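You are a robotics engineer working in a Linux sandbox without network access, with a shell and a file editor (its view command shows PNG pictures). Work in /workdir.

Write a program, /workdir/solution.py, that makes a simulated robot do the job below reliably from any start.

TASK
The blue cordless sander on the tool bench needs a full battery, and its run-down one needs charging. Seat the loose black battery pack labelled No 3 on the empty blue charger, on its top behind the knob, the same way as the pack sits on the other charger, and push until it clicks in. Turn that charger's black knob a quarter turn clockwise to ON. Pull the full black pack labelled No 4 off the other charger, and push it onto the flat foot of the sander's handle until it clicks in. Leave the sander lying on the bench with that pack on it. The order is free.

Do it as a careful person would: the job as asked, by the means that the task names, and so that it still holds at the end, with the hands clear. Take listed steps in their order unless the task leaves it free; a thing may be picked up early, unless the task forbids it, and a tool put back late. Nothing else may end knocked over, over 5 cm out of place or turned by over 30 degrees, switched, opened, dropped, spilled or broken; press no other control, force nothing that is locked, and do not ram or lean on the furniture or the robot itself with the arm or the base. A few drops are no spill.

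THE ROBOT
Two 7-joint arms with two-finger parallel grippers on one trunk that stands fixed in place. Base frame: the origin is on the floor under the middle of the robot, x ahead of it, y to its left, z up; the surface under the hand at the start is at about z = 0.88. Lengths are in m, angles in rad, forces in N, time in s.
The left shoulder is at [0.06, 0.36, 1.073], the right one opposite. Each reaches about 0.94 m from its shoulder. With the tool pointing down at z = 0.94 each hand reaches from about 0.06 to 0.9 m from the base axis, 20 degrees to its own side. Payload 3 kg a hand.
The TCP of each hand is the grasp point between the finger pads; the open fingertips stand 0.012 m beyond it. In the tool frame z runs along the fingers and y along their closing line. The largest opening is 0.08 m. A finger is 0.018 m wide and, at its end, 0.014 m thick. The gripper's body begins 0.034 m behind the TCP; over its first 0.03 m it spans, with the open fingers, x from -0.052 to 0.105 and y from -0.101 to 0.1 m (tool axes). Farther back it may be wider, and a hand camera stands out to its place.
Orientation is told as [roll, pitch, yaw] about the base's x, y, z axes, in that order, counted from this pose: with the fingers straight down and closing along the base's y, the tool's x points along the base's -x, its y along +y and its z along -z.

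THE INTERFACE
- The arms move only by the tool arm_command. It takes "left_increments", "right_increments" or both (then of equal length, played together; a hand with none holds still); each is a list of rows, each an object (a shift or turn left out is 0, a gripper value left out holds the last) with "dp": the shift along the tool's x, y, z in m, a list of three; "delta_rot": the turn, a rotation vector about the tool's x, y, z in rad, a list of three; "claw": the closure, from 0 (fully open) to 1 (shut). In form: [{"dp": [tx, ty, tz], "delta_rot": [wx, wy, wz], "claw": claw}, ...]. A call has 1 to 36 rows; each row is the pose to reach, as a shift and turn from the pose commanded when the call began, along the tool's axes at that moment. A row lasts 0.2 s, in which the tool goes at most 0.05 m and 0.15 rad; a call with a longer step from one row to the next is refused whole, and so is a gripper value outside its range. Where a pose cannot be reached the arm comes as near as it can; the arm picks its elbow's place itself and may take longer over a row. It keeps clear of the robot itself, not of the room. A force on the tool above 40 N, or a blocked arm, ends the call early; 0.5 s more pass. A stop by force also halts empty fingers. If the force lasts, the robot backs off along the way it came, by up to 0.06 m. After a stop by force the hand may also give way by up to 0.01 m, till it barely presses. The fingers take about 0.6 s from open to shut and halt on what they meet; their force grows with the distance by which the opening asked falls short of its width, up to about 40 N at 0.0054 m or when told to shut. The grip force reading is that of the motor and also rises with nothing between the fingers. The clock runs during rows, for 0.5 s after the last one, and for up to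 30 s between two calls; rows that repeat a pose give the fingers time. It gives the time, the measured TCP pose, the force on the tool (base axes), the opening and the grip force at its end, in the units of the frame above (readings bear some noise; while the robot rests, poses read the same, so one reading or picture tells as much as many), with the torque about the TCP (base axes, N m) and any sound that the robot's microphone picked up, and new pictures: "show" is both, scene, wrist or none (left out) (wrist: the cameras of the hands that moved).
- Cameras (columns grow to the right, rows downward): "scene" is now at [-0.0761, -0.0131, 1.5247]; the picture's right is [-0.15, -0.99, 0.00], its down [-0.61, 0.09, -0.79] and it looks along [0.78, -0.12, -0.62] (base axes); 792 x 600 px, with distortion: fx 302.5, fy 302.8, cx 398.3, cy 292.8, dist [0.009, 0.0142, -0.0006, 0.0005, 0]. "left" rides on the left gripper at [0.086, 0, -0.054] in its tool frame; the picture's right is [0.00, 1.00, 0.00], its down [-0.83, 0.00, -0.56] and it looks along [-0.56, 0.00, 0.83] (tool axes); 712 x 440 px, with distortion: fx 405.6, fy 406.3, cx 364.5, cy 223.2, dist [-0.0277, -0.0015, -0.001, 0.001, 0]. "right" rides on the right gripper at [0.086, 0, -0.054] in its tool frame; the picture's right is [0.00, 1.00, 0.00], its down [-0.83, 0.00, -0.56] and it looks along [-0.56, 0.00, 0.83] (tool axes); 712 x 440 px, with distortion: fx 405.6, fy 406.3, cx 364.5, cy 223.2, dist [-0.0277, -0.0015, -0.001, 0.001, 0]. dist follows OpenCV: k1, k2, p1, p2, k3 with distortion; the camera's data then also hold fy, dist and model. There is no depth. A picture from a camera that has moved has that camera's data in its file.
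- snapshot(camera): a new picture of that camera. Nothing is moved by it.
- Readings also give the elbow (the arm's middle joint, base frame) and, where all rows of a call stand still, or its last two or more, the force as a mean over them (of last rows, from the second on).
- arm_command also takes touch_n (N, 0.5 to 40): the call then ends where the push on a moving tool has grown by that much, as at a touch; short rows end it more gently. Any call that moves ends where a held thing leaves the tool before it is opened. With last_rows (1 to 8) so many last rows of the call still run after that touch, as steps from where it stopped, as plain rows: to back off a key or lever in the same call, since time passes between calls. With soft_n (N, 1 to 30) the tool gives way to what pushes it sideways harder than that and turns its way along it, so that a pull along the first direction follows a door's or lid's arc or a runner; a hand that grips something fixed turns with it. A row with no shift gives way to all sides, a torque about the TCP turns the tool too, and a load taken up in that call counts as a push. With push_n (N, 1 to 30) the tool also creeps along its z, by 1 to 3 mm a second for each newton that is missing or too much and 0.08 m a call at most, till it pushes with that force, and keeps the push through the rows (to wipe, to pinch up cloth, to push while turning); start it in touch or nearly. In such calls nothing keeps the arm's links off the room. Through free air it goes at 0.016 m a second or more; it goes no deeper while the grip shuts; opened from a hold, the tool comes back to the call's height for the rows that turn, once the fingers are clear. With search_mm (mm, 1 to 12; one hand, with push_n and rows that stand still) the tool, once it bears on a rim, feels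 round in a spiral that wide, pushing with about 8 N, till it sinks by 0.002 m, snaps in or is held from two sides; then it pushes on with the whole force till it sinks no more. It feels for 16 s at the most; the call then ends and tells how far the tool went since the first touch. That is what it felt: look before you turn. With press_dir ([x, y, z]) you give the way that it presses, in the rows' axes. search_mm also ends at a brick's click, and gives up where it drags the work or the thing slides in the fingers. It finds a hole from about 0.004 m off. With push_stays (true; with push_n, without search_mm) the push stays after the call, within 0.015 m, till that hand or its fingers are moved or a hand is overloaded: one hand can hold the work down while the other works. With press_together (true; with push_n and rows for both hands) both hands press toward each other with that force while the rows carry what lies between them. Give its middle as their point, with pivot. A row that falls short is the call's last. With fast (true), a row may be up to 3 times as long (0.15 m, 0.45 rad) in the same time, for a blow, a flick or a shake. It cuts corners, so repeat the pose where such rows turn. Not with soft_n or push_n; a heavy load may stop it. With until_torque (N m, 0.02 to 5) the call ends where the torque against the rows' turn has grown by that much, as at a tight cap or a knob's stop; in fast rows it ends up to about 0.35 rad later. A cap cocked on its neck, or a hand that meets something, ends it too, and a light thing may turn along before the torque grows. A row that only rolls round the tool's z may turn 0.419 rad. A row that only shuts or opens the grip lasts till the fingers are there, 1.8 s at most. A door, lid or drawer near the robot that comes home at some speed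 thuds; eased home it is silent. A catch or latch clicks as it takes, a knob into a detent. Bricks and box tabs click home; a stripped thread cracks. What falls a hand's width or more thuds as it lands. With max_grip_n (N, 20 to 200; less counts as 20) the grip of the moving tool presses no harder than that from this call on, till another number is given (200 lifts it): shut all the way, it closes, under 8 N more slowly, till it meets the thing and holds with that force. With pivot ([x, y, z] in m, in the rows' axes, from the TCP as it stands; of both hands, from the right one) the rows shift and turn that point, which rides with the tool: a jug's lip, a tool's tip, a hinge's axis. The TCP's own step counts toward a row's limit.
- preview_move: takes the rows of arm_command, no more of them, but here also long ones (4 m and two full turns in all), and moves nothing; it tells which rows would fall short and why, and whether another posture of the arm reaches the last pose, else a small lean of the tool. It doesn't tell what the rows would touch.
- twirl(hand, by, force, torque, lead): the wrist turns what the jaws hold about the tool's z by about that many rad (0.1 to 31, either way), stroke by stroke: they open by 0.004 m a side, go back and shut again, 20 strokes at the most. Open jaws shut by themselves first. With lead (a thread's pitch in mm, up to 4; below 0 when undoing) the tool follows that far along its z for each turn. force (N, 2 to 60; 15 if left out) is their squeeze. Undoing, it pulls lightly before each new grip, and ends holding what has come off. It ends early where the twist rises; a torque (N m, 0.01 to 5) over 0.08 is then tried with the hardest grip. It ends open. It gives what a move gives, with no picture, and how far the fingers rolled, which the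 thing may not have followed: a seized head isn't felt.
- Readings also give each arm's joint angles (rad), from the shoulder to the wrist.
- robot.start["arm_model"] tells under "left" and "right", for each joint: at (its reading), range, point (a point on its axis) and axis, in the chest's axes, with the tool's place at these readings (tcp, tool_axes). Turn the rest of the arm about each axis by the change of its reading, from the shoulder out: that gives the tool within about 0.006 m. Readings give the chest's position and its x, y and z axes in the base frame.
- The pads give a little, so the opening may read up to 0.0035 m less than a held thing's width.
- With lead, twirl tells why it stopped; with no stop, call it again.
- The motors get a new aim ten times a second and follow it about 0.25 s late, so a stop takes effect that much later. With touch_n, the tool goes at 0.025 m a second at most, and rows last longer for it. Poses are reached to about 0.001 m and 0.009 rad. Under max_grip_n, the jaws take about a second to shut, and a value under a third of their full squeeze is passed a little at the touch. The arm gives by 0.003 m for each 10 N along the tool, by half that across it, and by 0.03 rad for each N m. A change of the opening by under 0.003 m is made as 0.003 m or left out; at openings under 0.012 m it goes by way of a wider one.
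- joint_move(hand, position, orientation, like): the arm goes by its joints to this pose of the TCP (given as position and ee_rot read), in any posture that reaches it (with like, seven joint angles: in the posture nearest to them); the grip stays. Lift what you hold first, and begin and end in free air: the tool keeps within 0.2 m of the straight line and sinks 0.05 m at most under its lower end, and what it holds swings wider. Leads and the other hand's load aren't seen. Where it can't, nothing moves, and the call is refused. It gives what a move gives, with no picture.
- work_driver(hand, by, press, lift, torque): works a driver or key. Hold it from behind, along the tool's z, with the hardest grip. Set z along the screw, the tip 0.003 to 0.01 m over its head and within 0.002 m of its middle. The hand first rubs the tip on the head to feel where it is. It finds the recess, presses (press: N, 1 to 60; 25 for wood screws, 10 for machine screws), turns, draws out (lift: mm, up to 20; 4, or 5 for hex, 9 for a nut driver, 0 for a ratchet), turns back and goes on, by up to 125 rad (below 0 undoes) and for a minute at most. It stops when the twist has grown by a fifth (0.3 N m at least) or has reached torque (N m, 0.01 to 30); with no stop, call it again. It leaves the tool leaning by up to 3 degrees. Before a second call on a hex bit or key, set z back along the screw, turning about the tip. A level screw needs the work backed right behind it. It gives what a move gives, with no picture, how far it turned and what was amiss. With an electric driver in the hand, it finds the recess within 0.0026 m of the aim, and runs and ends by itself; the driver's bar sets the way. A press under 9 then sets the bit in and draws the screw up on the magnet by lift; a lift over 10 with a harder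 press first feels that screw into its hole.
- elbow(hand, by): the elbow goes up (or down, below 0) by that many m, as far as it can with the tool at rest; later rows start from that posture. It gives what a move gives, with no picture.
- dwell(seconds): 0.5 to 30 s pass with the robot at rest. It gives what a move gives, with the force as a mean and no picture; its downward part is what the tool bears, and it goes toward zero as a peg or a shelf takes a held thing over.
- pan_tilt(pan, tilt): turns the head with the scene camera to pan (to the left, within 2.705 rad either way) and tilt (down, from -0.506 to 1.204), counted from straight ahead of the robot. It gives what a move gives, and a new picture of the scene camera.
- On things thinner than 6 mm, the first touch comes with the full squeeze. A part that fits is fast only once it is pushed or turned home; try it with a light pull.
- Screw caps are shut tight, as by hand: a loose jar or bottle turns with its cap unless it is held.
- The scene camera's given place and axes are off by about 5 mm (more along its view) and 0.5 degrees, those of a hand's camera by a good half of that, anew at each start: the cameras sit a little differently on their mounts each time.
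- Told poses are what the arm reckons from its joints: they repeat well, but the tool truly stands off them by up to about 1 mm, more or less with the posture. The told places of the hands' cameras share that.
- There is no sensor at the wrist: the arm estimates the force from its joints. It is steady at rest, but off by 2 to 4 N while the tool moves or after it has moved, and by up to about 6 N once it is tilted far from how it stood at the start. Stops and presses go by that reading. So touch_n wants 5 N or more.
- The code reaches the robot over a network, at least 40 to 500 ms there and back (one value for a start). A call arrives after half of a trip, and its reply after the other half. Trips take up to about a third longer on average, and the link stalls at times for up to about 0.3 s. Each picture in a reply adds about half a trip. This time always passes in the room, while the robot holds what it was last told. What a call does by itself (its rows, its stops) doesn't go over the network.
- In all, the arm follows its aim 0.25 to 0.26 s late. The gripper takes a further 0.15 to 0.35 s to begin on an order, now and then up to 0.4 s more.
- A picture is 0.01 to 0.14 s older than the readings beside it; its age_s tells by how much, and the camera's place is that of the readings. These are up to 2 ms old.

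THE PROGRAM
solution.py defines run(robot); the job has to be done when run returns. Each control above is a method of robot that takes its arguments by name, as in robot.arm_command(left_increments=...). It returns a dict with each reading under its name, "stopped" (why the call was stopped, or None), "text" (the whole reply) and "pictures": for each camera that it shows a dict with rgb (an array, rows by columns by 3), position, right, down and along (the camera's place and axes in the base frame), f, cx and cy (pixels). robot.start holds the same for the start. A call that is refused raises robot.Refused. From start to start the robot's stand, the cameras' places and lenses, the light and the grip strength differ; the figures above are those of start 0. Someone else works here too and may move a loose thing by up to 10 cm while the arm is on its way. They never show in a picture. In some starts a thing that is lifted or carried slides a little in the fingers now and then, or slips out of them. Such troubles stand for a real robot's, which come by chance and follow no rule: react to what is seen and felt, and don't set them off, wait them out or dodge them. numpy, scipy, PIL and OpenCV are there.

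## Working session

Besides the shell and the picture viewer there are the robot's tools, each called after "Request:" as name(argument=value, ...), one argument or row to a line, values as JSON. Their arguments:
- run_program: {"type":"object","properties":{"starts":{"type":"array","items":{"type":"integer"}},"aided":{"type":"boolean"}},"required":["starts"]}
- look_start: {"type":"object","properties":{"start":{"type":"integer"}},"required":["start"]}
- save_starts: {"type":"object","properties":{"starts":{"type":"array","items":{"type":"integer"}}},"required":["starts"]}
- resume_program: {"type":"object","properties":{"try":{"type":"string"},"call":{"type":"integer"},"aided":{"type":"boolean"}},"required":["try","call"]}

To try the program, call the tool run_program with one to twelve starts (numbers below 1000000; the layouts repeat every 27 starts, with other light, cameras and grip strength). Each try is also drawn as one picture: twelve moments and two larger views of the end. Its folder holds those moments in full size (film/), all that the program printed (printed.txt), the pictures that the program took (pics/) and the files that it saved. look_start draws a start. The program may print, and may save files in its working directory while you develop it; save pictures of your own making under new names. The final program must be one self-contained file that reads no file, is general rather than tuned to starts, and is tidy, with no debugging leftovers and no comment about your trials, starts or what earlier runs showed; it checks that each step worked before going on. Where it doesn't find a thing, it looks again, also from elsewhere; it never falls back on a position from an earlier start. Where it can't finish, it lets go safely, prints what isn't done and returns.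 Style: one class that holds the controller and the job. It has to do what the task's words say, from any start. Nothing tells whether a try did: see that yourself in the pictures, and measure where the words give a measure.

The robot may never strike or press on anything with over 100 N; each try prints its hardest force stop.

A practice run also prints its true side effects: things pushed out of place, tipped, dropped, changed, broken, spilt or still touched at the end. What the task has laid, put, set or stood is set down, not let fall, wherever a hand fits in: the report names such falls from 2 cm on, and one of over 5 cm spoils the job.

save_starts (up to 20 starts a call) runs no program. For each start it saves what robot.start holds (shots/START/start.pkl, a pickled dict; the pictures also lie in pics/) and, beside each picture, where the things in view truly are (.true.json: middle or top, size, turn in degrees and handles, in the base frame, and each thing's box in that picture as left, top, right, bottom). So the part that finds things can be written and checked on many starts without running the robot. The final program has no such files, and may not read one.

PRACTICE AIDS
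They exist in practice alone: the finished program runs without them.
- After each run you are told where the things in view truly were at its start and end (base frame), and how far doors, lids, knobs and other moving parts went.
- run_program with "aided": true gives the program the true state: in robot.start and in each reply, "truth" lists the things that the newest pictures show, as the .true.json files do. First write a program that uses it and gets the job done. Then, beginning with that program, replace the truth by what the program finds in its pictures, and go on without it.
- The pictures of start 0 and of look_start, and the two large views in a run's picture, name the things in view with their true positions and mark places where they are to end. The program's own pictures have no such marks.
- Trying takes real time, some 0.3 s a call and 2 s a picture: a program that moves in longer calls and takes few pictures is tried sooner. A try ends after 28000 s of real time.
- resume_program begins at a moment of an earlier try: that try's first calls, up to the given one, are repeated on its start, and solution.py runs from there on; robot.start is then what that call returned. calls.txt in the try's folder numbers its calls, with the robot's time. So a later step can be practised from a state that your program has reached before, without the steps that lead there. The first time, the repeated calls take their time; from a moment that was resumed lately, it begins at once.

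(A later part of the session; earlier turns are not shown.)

```bash
cd /workdir && ls -la . dev && wc -l dev/p1.py dev/p2.py dev/x3.py solution.py
```

```text
.:
total 124
drwxr-xr-x  8 agent agent  4096 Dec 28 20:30 .
drwxr-xr-x 22 root  root   4096 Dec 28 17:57 ..
drwxr-xr-x 12 agent agent  4096 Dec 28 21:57 data
drwxr-xr-x  2 agent agent  4096 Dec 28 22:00 dev
-rw-r--r--  1 agent agent 15160 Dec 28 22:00 log.txt
drwxr-xr-x  2 agent agent  4096 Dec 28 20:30 pics
drwxr-xr-x 43 agent agent  4096 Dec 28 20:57 runs
drwxr-xr-x 16 agent agent  4096 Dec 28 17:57 shots
-rw-r--r--  1 agent agent 65874 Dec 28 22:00 solution.py
drwxr-xr-x  3 agent agent  4096 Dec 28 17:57 start0

dev:
total 408
drwxr-xr-x 2 agent agent  4096 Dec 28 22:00 .
drwxr-xr-x 8 agent agent  4096 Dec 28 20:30 ..
-rw-r--r-- 1 agent agent  1940 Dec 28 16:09 base.py
-rw-r--r-- 1 agent agent   192 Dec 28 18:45 build.sh
-rw-r--r-- 1 agent agent   689 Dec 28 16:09 e1.py
-rw-r--r-- 1 agent agent   876 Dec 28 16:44 e2.py
-rw-r--r-- 1 agent agent  2329 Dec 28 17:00 e3.py
-rw-r--r-- 1 agent agent  1029 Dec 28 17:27 e4.py
-rw-r--r-- 1 agent agent   932 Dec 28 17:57 e5.py
-rw-r--r-- 1 agent agent  1448 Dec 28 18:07 e6.py
-rw-r--r-- 1 agent agent  1207 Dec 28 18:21 e7.py
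-rw-r--r-- 1 agent agent   344 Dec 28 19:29 ed.py
-rw-r--r-- 1 agent agent  1917 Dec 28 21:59 ev.py
-rw-r--r-- 1 agent agent   314 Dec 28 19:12 lg.sh
-rw-r--r-- 1 agent agent  1111 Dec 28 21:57 mkset.py
-rw-r--r-- 1 agent agent   425 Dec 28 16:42 mont.py
-rw-r--r-- 1 agent agent 20325 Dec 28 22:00 p1.py
-rw-r--r-- 1 agent agent 19091 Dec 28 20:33 p1_r14.py
-rw-r--r-- 1 agent agent 40633 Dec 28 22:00 p2.py
-rw-r--r-- 1 agent agent 33960 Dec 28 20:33 p2_r14.py
-rw-r--r-- 1 agent agent  2346 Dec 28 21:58 replay.py
-rw-r--r-- 1 agent agent   190 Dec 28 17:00 show.sh
-rw-r--r-- 1 agent agent 61830 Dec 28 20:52 sol_r15.py
-rw-r--r-- 1 agent agent 62303 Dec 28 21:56 sol_r16.py
-rw-r--r-- 1 agent agent   691 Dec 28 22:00 t1.py
-rw-r--r-- 1 agent agent   897 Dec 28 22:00 t10.py
-rw-r--r-- 1 agent agent   702 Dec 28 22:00 t11.py
-rw-r--r-- 1 agent agent   813 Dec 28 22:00 t12.py
-rw-r--r-- 1 agent agent  2035 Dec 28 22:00 t13.py
-rw-r--r-- 1 agent agent   515 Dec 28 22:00 t14.py
-rw-r--r-- 1 agent agent   825 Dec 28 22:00 t15.py
-rw-r--r-- 1 agent agent   634 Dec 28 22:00 t16.py
-rw-r--r-- 1 agent agent  2405 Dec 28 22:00 t2.py
-rw-r--r-- 1 agent agent   804 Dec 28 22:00 t3.py
-rw-r--r-- 1 agent agent  1384 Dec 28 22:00 t4.py
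-rw-r--r-- 1 agent agent  1570 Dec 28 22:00 t5.py
-rw-r--r-- 1 agent agent  1130 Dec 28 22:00 t6.py
-rw-r--r-- 1 agent agent   413 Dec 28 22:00 t7.py
-rw-r--r-- 1 agent agent  1217 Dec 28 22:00 t8.py
-rw-r--r-- 1 agent agent   498 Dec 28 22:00 t9.py
-rw-r--r-- 1 agent agent  4916 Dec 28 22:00 trace.py
-rw-r--r-- 1 agent agent  1617 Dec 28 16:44 util.py
-rw-r--r-- 1 agent agent  4032 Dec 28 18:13 v0.py
-rw-r--r-- 1 agent agent   742 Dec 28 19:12 x1.py
-rw-r--r-- 1 agent agent  1713 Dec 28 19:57 x2.py
-rw-r--r-- 1 agent agent  1955 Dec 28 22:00 x3.py
   433 dev/p1.py
   822 dev/p2.py
    37 dev/x3.py
  1331 solution.py
  2623 total
```

```bash
cd /workdir && cat dev/p1.py
```

```text
"""Puts the run-down battery pack on charge and the full one on the cordless sander.

Things are found by matching models of their shape and colours to the pictures.
Poses are 4 x 4 matrices. The things' own frames are:
  pack     origin in its middle, x towards the latch, z out of the face with the lamps
  charger  origin on its top under the knob, x towards the back, z up
  sander   origin in the middle of the foot's flat face, x up the handle, y towards the pad
"""

from itertools import product
from types import SimpleNamespace

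import cv2
import numpy as np
from numpy.linalg import inv, norm
from scipy.optimize import least_squares
from scipy.spatial.transform import Rotation
from scipy.special import expit

X, Y, Z = np.eye(3)
DEG = np.pi / 180


# ---------------------------------------------------------------- geometry

def pose(position=(0, 0, 0), axes=np.eye(3)):
    frame = np.eye(4)
    frame[:3, :3], frame[:3, 3] = axes, position
    return frame


def shift(x=0, y=0, z=0, rx=0, ry=0, rz=0):
    return pose((x, y, z), Rotation.from_rotvec((rx, ry, rz)).as_matrix())


def unit(vector):
    return vector / norm(vector)


def turned(frame, x=0, y=0, z=0, rx=0, ry=0, rz=0):
    """The frame shifted along, and turned on the spot about, the base's axes."""
    return pose(frame[:3, 3] + (x, y, z), shift(0, 0, 0, rx, ry, rz)[:3, :3] @ frame[:3, :3])


def carry(frame, points):
    return np.asarray(points, float) @ frame[:3, :3].T + frame[:3, 3]


def heading(vector):
    return np.arctan2(vector[1], vector[0])


def wrap(angle):
    return (angle + np.pi) % (2 * np.pi) - np.pi


def apart(a, b):
    """The distance and the angle between two poses."""
    return norm(a[:3, 3] - b[:3, 3]), Rotation.from_matrix(a[:3, :3].T @ b[:3, :3]).magnitude()


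def near(a, b, distance, angle):
    return bool(np.all(np.less(apart(a, b), (distance, angle))))


def levelled(frame):
    """The frame turned so that the steepest of its axes stands upright."""
    axis = frame[:3, abs(frame[2, :3]).argmax()]
    turn, _ = Rotation.align_vectors([Z * np.sign(axis[2])], [axis])
    return pose(frame[:3, 3], turn.as_matrix() @ frame[:3, :3])


def tool_pose(position, roll=0, pitch=0, yaw=0):
    return pose(position, Rotation.from_euler("xyz", (roll, pitch, yaw)).as_matrix() * (-1, 1, -1))


def tool_angles(tool):
    return Rotation.from_matrix(tool[:3, :3] * (-1, 1, -1)).as_euler("xyz")


def grid(xs, ys, zs):
    return np.array(list(product(xs, ys, zs)), float)


def filled(boxes, spacing=0.018):
    """Points that fill boxes given by their low and high corners."""
    return np.vstack([grid(*(np.linspace(a, b, int((b - a) / spacing) + 2) for a, b in zip(*box)))
                      for box in boxes])


def bevelled(middle, half, bevel):
    """The corners of a box with bevelled edges."""
    signs = grid(*[(-1, 1)] * 3)
    return np.vstack([signs * (np.array(half) - bevel * (1 - axis)) for axis in np.eye(3)]) + middle


def patch(middle, half, normal, paint="light"):
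    """A flat rectangle as a shape: corners, the way it faces, and the paint that it stands out by."""
    return np.unique(grid(*[(-1, 1)] * 3) * half, axis=0) + middle, normal, paint


# ---------------------------------------------------------------- the things

BENCH_HEIGHT = 0.88

PACK_HALF = np.array([0.055, 0.036, 0.030])
PACK_CORNERS = bevelled((0, 0, 0), PACK_HALF, 0.0072)
PACK_BOXES = [(-PACK_HALF, PACK_HALF)]
PACK_POINTS = filled(PACK_BOXES)
PACK_PRINTS = [  # middle, half size, normal, the least share of it that is bright, has sharp edges
    ((-0.020, 0, 0.0306), (0.0203, 0.0102, 0), Z, 0.5, True),
    ((0.0398, 0, 0.0308), (0.0033, 0.006, 0), Z, 0.5, True),
    ((0.0308, 0, 0.0308), (0.0033, 0.006, 0), Z, 0.5, True),
    ((0.0173, 0, 0.0308), (0.008, 0.006, 0), Z, 0.0, False),
    ((0, -0.0364, 0.0018), (0.0253, 0, 0.0113), -Y, 0.5, True),
    ((0, 0.036, 0.001), (0.020, 0, 0.008), Y, 0.2, False),
    ((0.0555, 0, -0.0094), (0, 0.0253, 0.0092), X, 0.5, True),
]
PACK_OUTLINE = [(PACK_CORNERS, None, "dark")]
PACK_SHAPES = PACK_OUTLINE + [patch(*item[:3]) for item in PACK_PRINTS if item[4]]
PACK_FLIPS = [np.diag(d + (1.0,)) for d in ((1, 1, 1), (1, -1, -1), (-1, 1, -1), (-1, -1, 1))]
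UPRIGHT = shift(z=PACK_HALF[2])
ON_SIDE = shift(z=PACK_HALF[1], rx=-90 * DEG)
ON_END = shift(z=PACK_HALF[0], ry=-90 * DEG)

CHARGER_HEIGHT = 0.05
CHARGER_BOXES = [((-0.040, -0.040, -0.05), (0.140, 0.110, 0)),
                 ((-0.025, -0.053, -0.05), (0.110, 0.123, -0.042)),
                 ((-0.015, -0.015, 0), (0.015, 0.015, 0.032)),
                 ((-0.014, 0.051, 0), (0.004, 0.099, 0.009))]
CHARGER_PLATE = [patch((0, 0, 0), (0.03, 0.03, 0), Z)]
CHARGER_SEAT = shift(0.09, 0.035, PACK_HALF[2], rz=90 * DEG)
CHARGER_MARKS = [  # points, their paint, weight
    (np.vstack([grid((-0.022, 0.022), (-0.023, 0.023), [0]), grid([-0.023], (-0.01, 0.01), [0])]), "white", 0.4),
    (np.vstack([grid((-0.03, 0.02, 0.04), (0.042, 0.075, 0.1), [0]), grid((0.04, 0.08, 0.125), (-0.03, 0.1), [0])]),
     "blue", 0.4),
    (np.vstack([grid([-0.06], (-0.03, 0.035, 0.1), [-0.05]), grid((0.0, 0.05, 0.1), (-0.065, 0.135), [-0.02])]),
     "wood", 0.2),
]
KNOB_TOP = 0.032
KNOB_ON = -45 * DEG

SANDER_BOXES = [((0, -0.044, -0.036), (0.016, 0.044, 0.036)),
                ((0.016, -0.030, -0.025), (0.034, 0.026, 0.025)),
                ((0.034, -0.022, -0.016), (0.130, 0.018, 0.016)),
                ((0.088, 0.018, -0.010), (0.130, 0.037, 0.010)),
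                ((0.126, -0.060, -0.036), (0.202, 0.140, 0.036)),
                ((0.038, 0.076, -0.028), (0.130, 0.132, 0.028)),
                ((0.104, 0.140, -0.036), (0.224, 0.156, 0.036))]
SANDER_POINTS = filled(SANDER_BOXES)
SANDER_FOOT = [(np.vstack([bevelled((0.008, 0, 0), (0.008, 0.044, 0.036), 0.004),
                           grid((0.0015, 0.0145), (-0.029, 0.029), [0.036])]), None, "blue")]
SANDER_STRIPE = [patch((0.077, -0.002, 0.0163), (0.043, 0.0055, 0), Z, "blue")]
SANDER_MARKS = [
    (grid((0.148, 0.164, 0.18), (0.01, 0.04, 0.07, 0.1), [0.02]), "blue", 0.25),
    (grid([0.008], (-0.033, -0.015, 0.015, 0.033), (0.005, 0.025)), "blue", 0.2),
    (np.vstack([grid((0.15, 0.175), (-0.02, -0.04), [0.015]), grid((0.055, 0.08, 0.105), (0.092, 0.115), [0.015]),
                grid((0.06, 0.085, 0.11), (-0.015, 0.011), [0.008])]), "black", 0.35),
    (np.vstack([grid([-0.025], (-0.03, 0.03), [-0.03]), grid((0.05, 0.1), [-0.055], [-0.01]),
                grid([0.225], (0.0, 0.08), [0.01]), grid([0.01], (0.07, 0.12), [-0.02])]), "wood", 0.2),
]
SANDER_SEAT = pose((-PACK_HALF[2], 0, 0), np.column_stack([Y, -Z, -X]))
SANDER_HEIGHT = 0.036
HANDLE_GRASP = tool_pose((0.059, -0.002, 0.008), yaw=180 * DEG)
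HANDLE_WIDTH = 0.04

FULL_OPENING = 0.08
HAND_BOXES = [((-0.052, -0.101, -0.10), (0.040, 0.101, -0.034)),
              ((0.040, -0.035, -0.08), (0.105, 0.035, -0.034))]
HAND_POINTS = np.vstack([filled(HAND_BOXES), filled([((-0.06, -0.06, -0.26), (0.06, 0.06, -0.12))], 0.04)])
CAMERA_PLACE = np.array([0.086, 0, -0.054])
CAMERA_AXIS = np.array([-0.56, 0, 0.83])


def finger_points(opening, side):
    inner = opening / 2
    points = filled([((-0.009, inner, -0.01), (0.009, inner + 0.015, 0.012)),
                     ((-0.011, inner + 0.004, -0.034), (0.011, inner + 0.027, -0.012))], 0.012)
    return points * (1, side, 1)


GRIPPER_POINTS = np.vstack([HAND_POINTS, finger_points(FULL_OPENING, 1), finger_points(FULL_OPENING, -1)])


def pack_grasps():
    """The tool's poses in the pack's frame: square on a face, or slanted over an edge."""
    grasps = []
    for closing, step in product((Y, -Y, Z, -Z), range(8)):
        approach = X * np.cos(step * 45 * DEG) + np.cross(closing, X) * np.sin(step * 45 * DEG)
        reach = PACK_CORNERS @ approach
        entry = PACK_CORNERS[reach < reach.min() + 1e-6].mean(0)
        axes = np.column_stack([np.cross(closing, approach), closing, approach])
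        for offset in (0, -0.032, 0.032) if step % 4 == 2 else (0,):
            grasps.append(SimpleNamespace(
                tool=pose(entry + 0.029 * approach + offset * X, axes), width=2 * abs(closing @ PACK_HALF),
                central=step % 4 == 2 and offset == 0, cost=2.0 * bool(offset)))
    return grasps


GRASPS = pack_grasps()


# ---------------------------------------------------------------- pictures

def make_view(picture, cast=0.0):
    """An undistorted picture with its camera's pose and a map, from 0 to 1, for each paint."""
    lens = np.array([[picture["f"], 0, picture["cx"]], [0, picture.get("fy", picture["f"]), picture["cy"]], [0, 0, 1]])
    rgb = cv2.undistort(np.asarray(picture["rgb"], np.float32), lens, np.asarray(picture.get("dist", [0] * 5), float))
    red, green, blue = np.log(cv2.GaussianBlur(rgb, (0, 0), 0.9) + 6).transpose(2, 0, 1)
    light = (red + green + blue) / 3
    warm = red - blue - float(cast)
    grey = expit((0.22 - abs(warm)) / 0.05)
    black = grey * expit((np.log(np.float32(120)) - light) / 0.12)
    paints = {"light": light / 1.2, "warm": warm, "black": black, "coloured": 1 - black,
              "dark": black - 0.4 * light,
              "blue": expit((-warm - 0.2) / 0.06), "wood": expit((warm - 0.25) / 0.06), "grey": grey,
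              "white": expit((0.33 - abs(warm)) / 0.05) * expit((light - np.log(np.float32(125))) / 0.1)}
    axes = Rotation.from_matrix(np.column_stack([picture["right"], picture["down"], picture["along"]]))
    shown = cv2.erode((rgb.sum(2) > 0).astype(np.float32), np.ones((7, 7)), borderValue=0)
    return SimpleNamespace(lens=lens, camera=pose(picture["position"], axes.as_matrix()), paints=paints, shown=shown)


def pixels(view, local):
    """Where points, given in the camera's frame, lie in the picture."""
    return local[..., :2] / np.maximum(local[..., 2:], 0.005) * view.lens[[0, 1], [0, 1]] + view.lens[:2, 2]


def lookup(image, places):
    flat = places.reshape(-1, places.shape[-2], 2).astype(np.float32)
    return cv2.remap(image, flat, None, cv2.INTER_LINEAR).reshape(places.shape[:-1])


def paint_at(view, paint, points):
    """The paint at points of the base frame; 0 where they aren't shown."""
    places = pixels(view, carry(inv(view.camera), points))
    return lookup(view.paints[paint], places) * lookup(view.shown, places)


def colour_cast(views, chargers):
    """How warm the chargers' white plates look."""
    return np.median([paint_at(view, "warm", carry(frame, CHARGER_MARKS[0][0])) for view in views for frame in chargers])


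def hide(view, points):
    """Leaves out the part of the picture that a convex body covers."""
    places = np.clip(pixels(view, carry(inv(view.camera), points)), -5000, 5000)
    hull = cv2.convexHull(places.astype(np.int32))
    cv2.fillConvexPoly(view.shown, hull, 0)
    cv2.polylines(view.shown, [hull], True, 0, 9)


def match(views, marks, frame, offsets):
    """How well the marks fit the views, from 0 to 1, for the frame moved by each offset."""
    return sum(weight * paint_at(view, paint, offsets[:, None] + carry(frame, points)).mean(1)
               for view in views for points, paint, weight in marks) / len(views)


def distinct(found, distance, count):
    """The best scored poses that lie at least this far apart."""
    kept = []
    for score, frame in sorted(found, key=lambda item: -item[0]):
        if len(kept) < count and all(norm(frame[:3, 3] - other[:3, 3]) > distance for _, other in kept):
            kept.append((score, frame))
    return kept


def search(views, marks, middle, span, step, yaws, count=1):
    """Tries a level thing at all places within span of middle; gives the best as (score, pose)."""
    offsets = grid(*(np.arange(-s, s + step / 2, step) for s in span), [0])
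    found = []
    for yaw in yaws:
        frame = shift(*middle, rz=yaw)
        scores = match(views, marks, frame, offsets)
        found += [(scores[i], turned(frame, *offsets[i])) for i in np.argsort(-scores)[:20 * count]]
    return distinct(found, 0.1, count)


def find_edges(view, shapes, seen, reach):
    """Looks for the shapes' edges within reach of where they should be.

    seen is the thing's pose in the camera's frame. A row of the result holds a point of an edge, the edge's
    normal in the picture, where along it the edge was found, the size of a pixel there, and a weight.
    """
    rows = [np.zeros((0, 8))]
    for corners, normal, paint in shapes:
        local = carry(seen, corners)
        middle = local.mean(0)
        if local[:, 2].min() < 0.005 or normal is not None and seen[:3, :3] @ normal @ middle > -0.25 * norm(middle):
            continue
        places = pixels(view, local)
        ring = cv2.convexHull(places.astype(np.float32), returnPoints=False)[:, 0]
        points, normals = [], []
        for i, j in zip(ring, np.roll(ring, -1)):
            along = places[j] - places[i]
            count = min(int(norm(along) / 6), 20)
            for part in (np.arange(count) + 0.5) / max(count, 1) * 0.9 + 0.05:
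                points.append(corners[i] + part * (corners[j] - corners[i]))
                normals.append(np.array([along[1], -along[0]]) / norm(along))
        if not points:
            continue
        local = carry(seen, points)
        shown = lookup(view.shown, pixels(view, local)) > 0.9
        if not shown.any():
            continue
        points, normals, local = np.array(points)[shown], np.array(normals)[shown], local[shown]
        places, size = pixels(view, local), local[:, 2] / view.lens[0, 0]
        limit = np.clip(reach / size, 2, 90)[:, None]
        steps = np.arange(-int(limit.max()) - 4, int(limit.max()) + 5)
        lines = places[:, None] + steps[:, None] * normals[:, None]
        profile = lookup(view.paints[paint], lines)
        fall = profile[:, :-4] + profile[:, 1:-3] - profile[:, 3:-1] - profile[:, 4:]
        fall, steps = fall * lookup(view.shown, lines)[:, 2:-2], steps[2:-2]
        best = np.argmax(fall * np.exp(-0.5 * (steps / limit) ** 2) * (abs(steps) <= limit), 1).clip(1, len(steps) - 2)
        before, peak, after = (fall[np.arange(len(best)), best + k] for k in (-1, 0, 1))
        found = steps[best] + np.clip(0.5 * (before - after) / np.minimum(before - 2 * peak + after, -1e-6), -1, 1)
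        rows.append(np.column_stack([points, normals, np.sum(places * normals, 1) + found, size,
                                     np.clip(peak / 0.6, 0, 1) ** 2]))
    return np.vstack(rows)


def edge_misses(view, edges, seen):
    return (np.sum(pixels(view, carry(seen, edges[:, :3])) * edges[:, 3:5], 1) - edges[:, 5]) * edges[:, 6]


def fit_edges(views, shapes, seen, spread, reach):
    """Fits unknowns of the given spreads so that the shapes' edges fall on those in the views.

    seen(unknowns, view) is the thing's pose in the camera's frame. Gives the unknowns, and the share of the
    edges that were met.
    """
    spread = np.array(spread, float)
    scaled = np.zeros(len(spread))

    def misses(values):
        return np.concatenate([edge_misses(v, e, seen(values * spread, v)) for v, e in zip(views, edges)])

    def cost(values):
        miss = misses(values) / (0.3 * within)
        return np.concatenate([np.sign(miss) * np.sqrt(weights * np.log1p(miss ** 2)), 0.5 * values])

    for within in np.geomspace(reach, 0.0015, 5):
        edges = [find_edges(v, shapes, seen(scaled * spread, v), within) for v in views]
        weights = np.concatenate([e[:, 7] for e in edges])
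        if len(weights) < 12:
            return scaled * spread, 0.0
        scaled = least_squares(cost, scaled, max_nfev=8).x
    return scaled * spread, float(np.mean((abs(misses(scaled)) < 0.001) & (weights > 0.25)))


def fit_pose(views, shapes, frame, reach=0.008, leaning=False):
    """The pose of a thing that rests near frame, and the share of its edges that were met.

    Unless it may be leaning, it keeps its tilt and about its height.
    """
    def place(v):
        return turned(frame, *v[:3], *(v[4:] if leaning else (0, 0)), v[3])

    spread = (0.02, 0.02, 0.02, 0.2, 0.2, 0.2) if leaning else (0.02, 0.02, 0.001, 0.2)
    values, met = fit_edges(views, shapes, lambda v, view: inv(view.camera) @ place(v), spread, reach)
    return place(values), met


def print_mismatch(views, frame):
    """The share of a pack's faces at this pose where the views lack a print, or show one that shouldn't be there."""
    wrong, count = 0.0, 0.0
    for view, axis, sign in product(views, range(3), (-1, 1)):
        normal = sign * np.eye(3)[axis]
        facing = frame[:3, :3] @ normal @ unit(view.camera[:3, 3] - carry(frame, normal * PACK_HALF))
        points = grid(*([sign * half] if i == axis else np.arange(0.01 - half, half - 0.009, 0.002)
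                        for i, half in enumerate(PACK_HALF)))
        light = paint_at(view, "light", carry(frame, points))
        points, light = points[light > 1], light[light > 1]
        outside = [(abs(points - middle) - half).max(1) for middle, half, *_ in PACK_PRINTS]
        plain = np.min(outside, 0) > 0.003
        if facing > 0.2 and plain.sum() > 30:
            bright = light > np.median(light[plain]) + 0.5
            lacking = [(gap < 0.001).sum() - bright[gap < 0.001].sum() / item[3]
                       for gap, item in zip(outside, PACK_PRINTS) if item[3]]
            wrong += facing * (bright[plain].sum() + np.maximum(lacking, 0).sum())
            count += facing * len(points)
    return wrong / count if count else 1.0


def outline_marks(view, frame):
    """Marks just inside and just outside the outline that a pack at this pose has in the view."""
    places = pixels(view, carry(inv(view.camera) @ frame, PACK_CORNERS))
    ring = PACK_CORNERS[cv2.convexHull(places.astype(np.float32), returnPoints=False)[:, 0]]
    ring = np.vstack([ring, ring[0]])
    length = np.concatenate([[0], np.cumsum(norm(np.diff(ring, axis=0), axis=1))])
    rim = np.column_stack([np.interp(np.linspace(0, length[-1], 24, endpoint=False), length, c) for c in ring.T])
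    return [(np.vstack([rim * 0.85, rim[::2] * 0.5]), "grey", 0.25), (rim * 0.85, "black", 0.35),
            (rim * 1.2, "coloured", 0.4)]


def match_outline(views, frame, offsets):
    """The best score, and the pose with it, of a pack's outline when the frame is moved by each offset."""
    scores = sum(match([view], outline_marks(view, frame), frame, offsets) for view in views) / len(views)
    return scores.max(), turned(frame, *offsets[scores.argmax()])


def search_pack(views, middles, count):
    """Tries the pack's outline in each of its rests around points of what it may rest on."""
    offsets = grid(*[np.arange(-0.035, 0.04, 0.01)] * 2, [0])
    middles = [middle for middle in middles
               if max(paint_at(view, "black", middle + offsets + 0.035 * Z).mean() for view in views) > 0.2]
    found = []
    for rest in (UPRIGHT, ON_SIDE, ON_END):
        frames = [shift(*middle, rz=yaw) @ rest for middle in middles for yaw in np.arange(0, 180, 15) * DEG]
        found += distinct([match_outline(views, frame, offsets) for frame in frames], 0.025, count)
    return sorted(found, key=lambda item: -item[0])


def search_leaning_pack(views, middle, count):
    """Tries the pack's outline in all orientations around a point."""
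    offsets = grid(*[np.arange(-0.024, 0.03, 0.012)] * 2, np.arange(-0.024, 0.05, 0.012))
    turns = Rotation.from_euler("xyz", grid(range(0, 180, 18), range(-81, 90, 18), range(0, 180, 18)) * DEG)
    found = [match_outline(views, pose(middle, axes), offsets) for axes in turns.as_matrix()]
    return sorted(found, key=lambda item: -item[0])[:count]


def fit_pack(views, rough, leaning=False):
    """A score, and the pose of a pack that rests near rough."""
    frame, met = fit_pose(views, PACK_SHAPES, rough, leaning=leaning)
    return met - 4 * print_mismatch(views, frame), frame


def identify_pack(views, rough, leaning=False):
    """Like fit_pack where only the outline is known: the prints have to tell which way round the pack lies."""
    frame, _ = fit_pose(views, PACK_OUTLINE, rough, 0.012, leaning)
    mismatches = np.array([print_mismatch(views, frame @ flip) for flip in PACK_FLIPS])
    best, second = np.argsort(mismatches)[:2]
    score, frame = fit_pack(views, frame @ PACK_FLIPS[best], leaning)
    return score * (mismatches[second] - mismatches[best] > 0.015), frame
```

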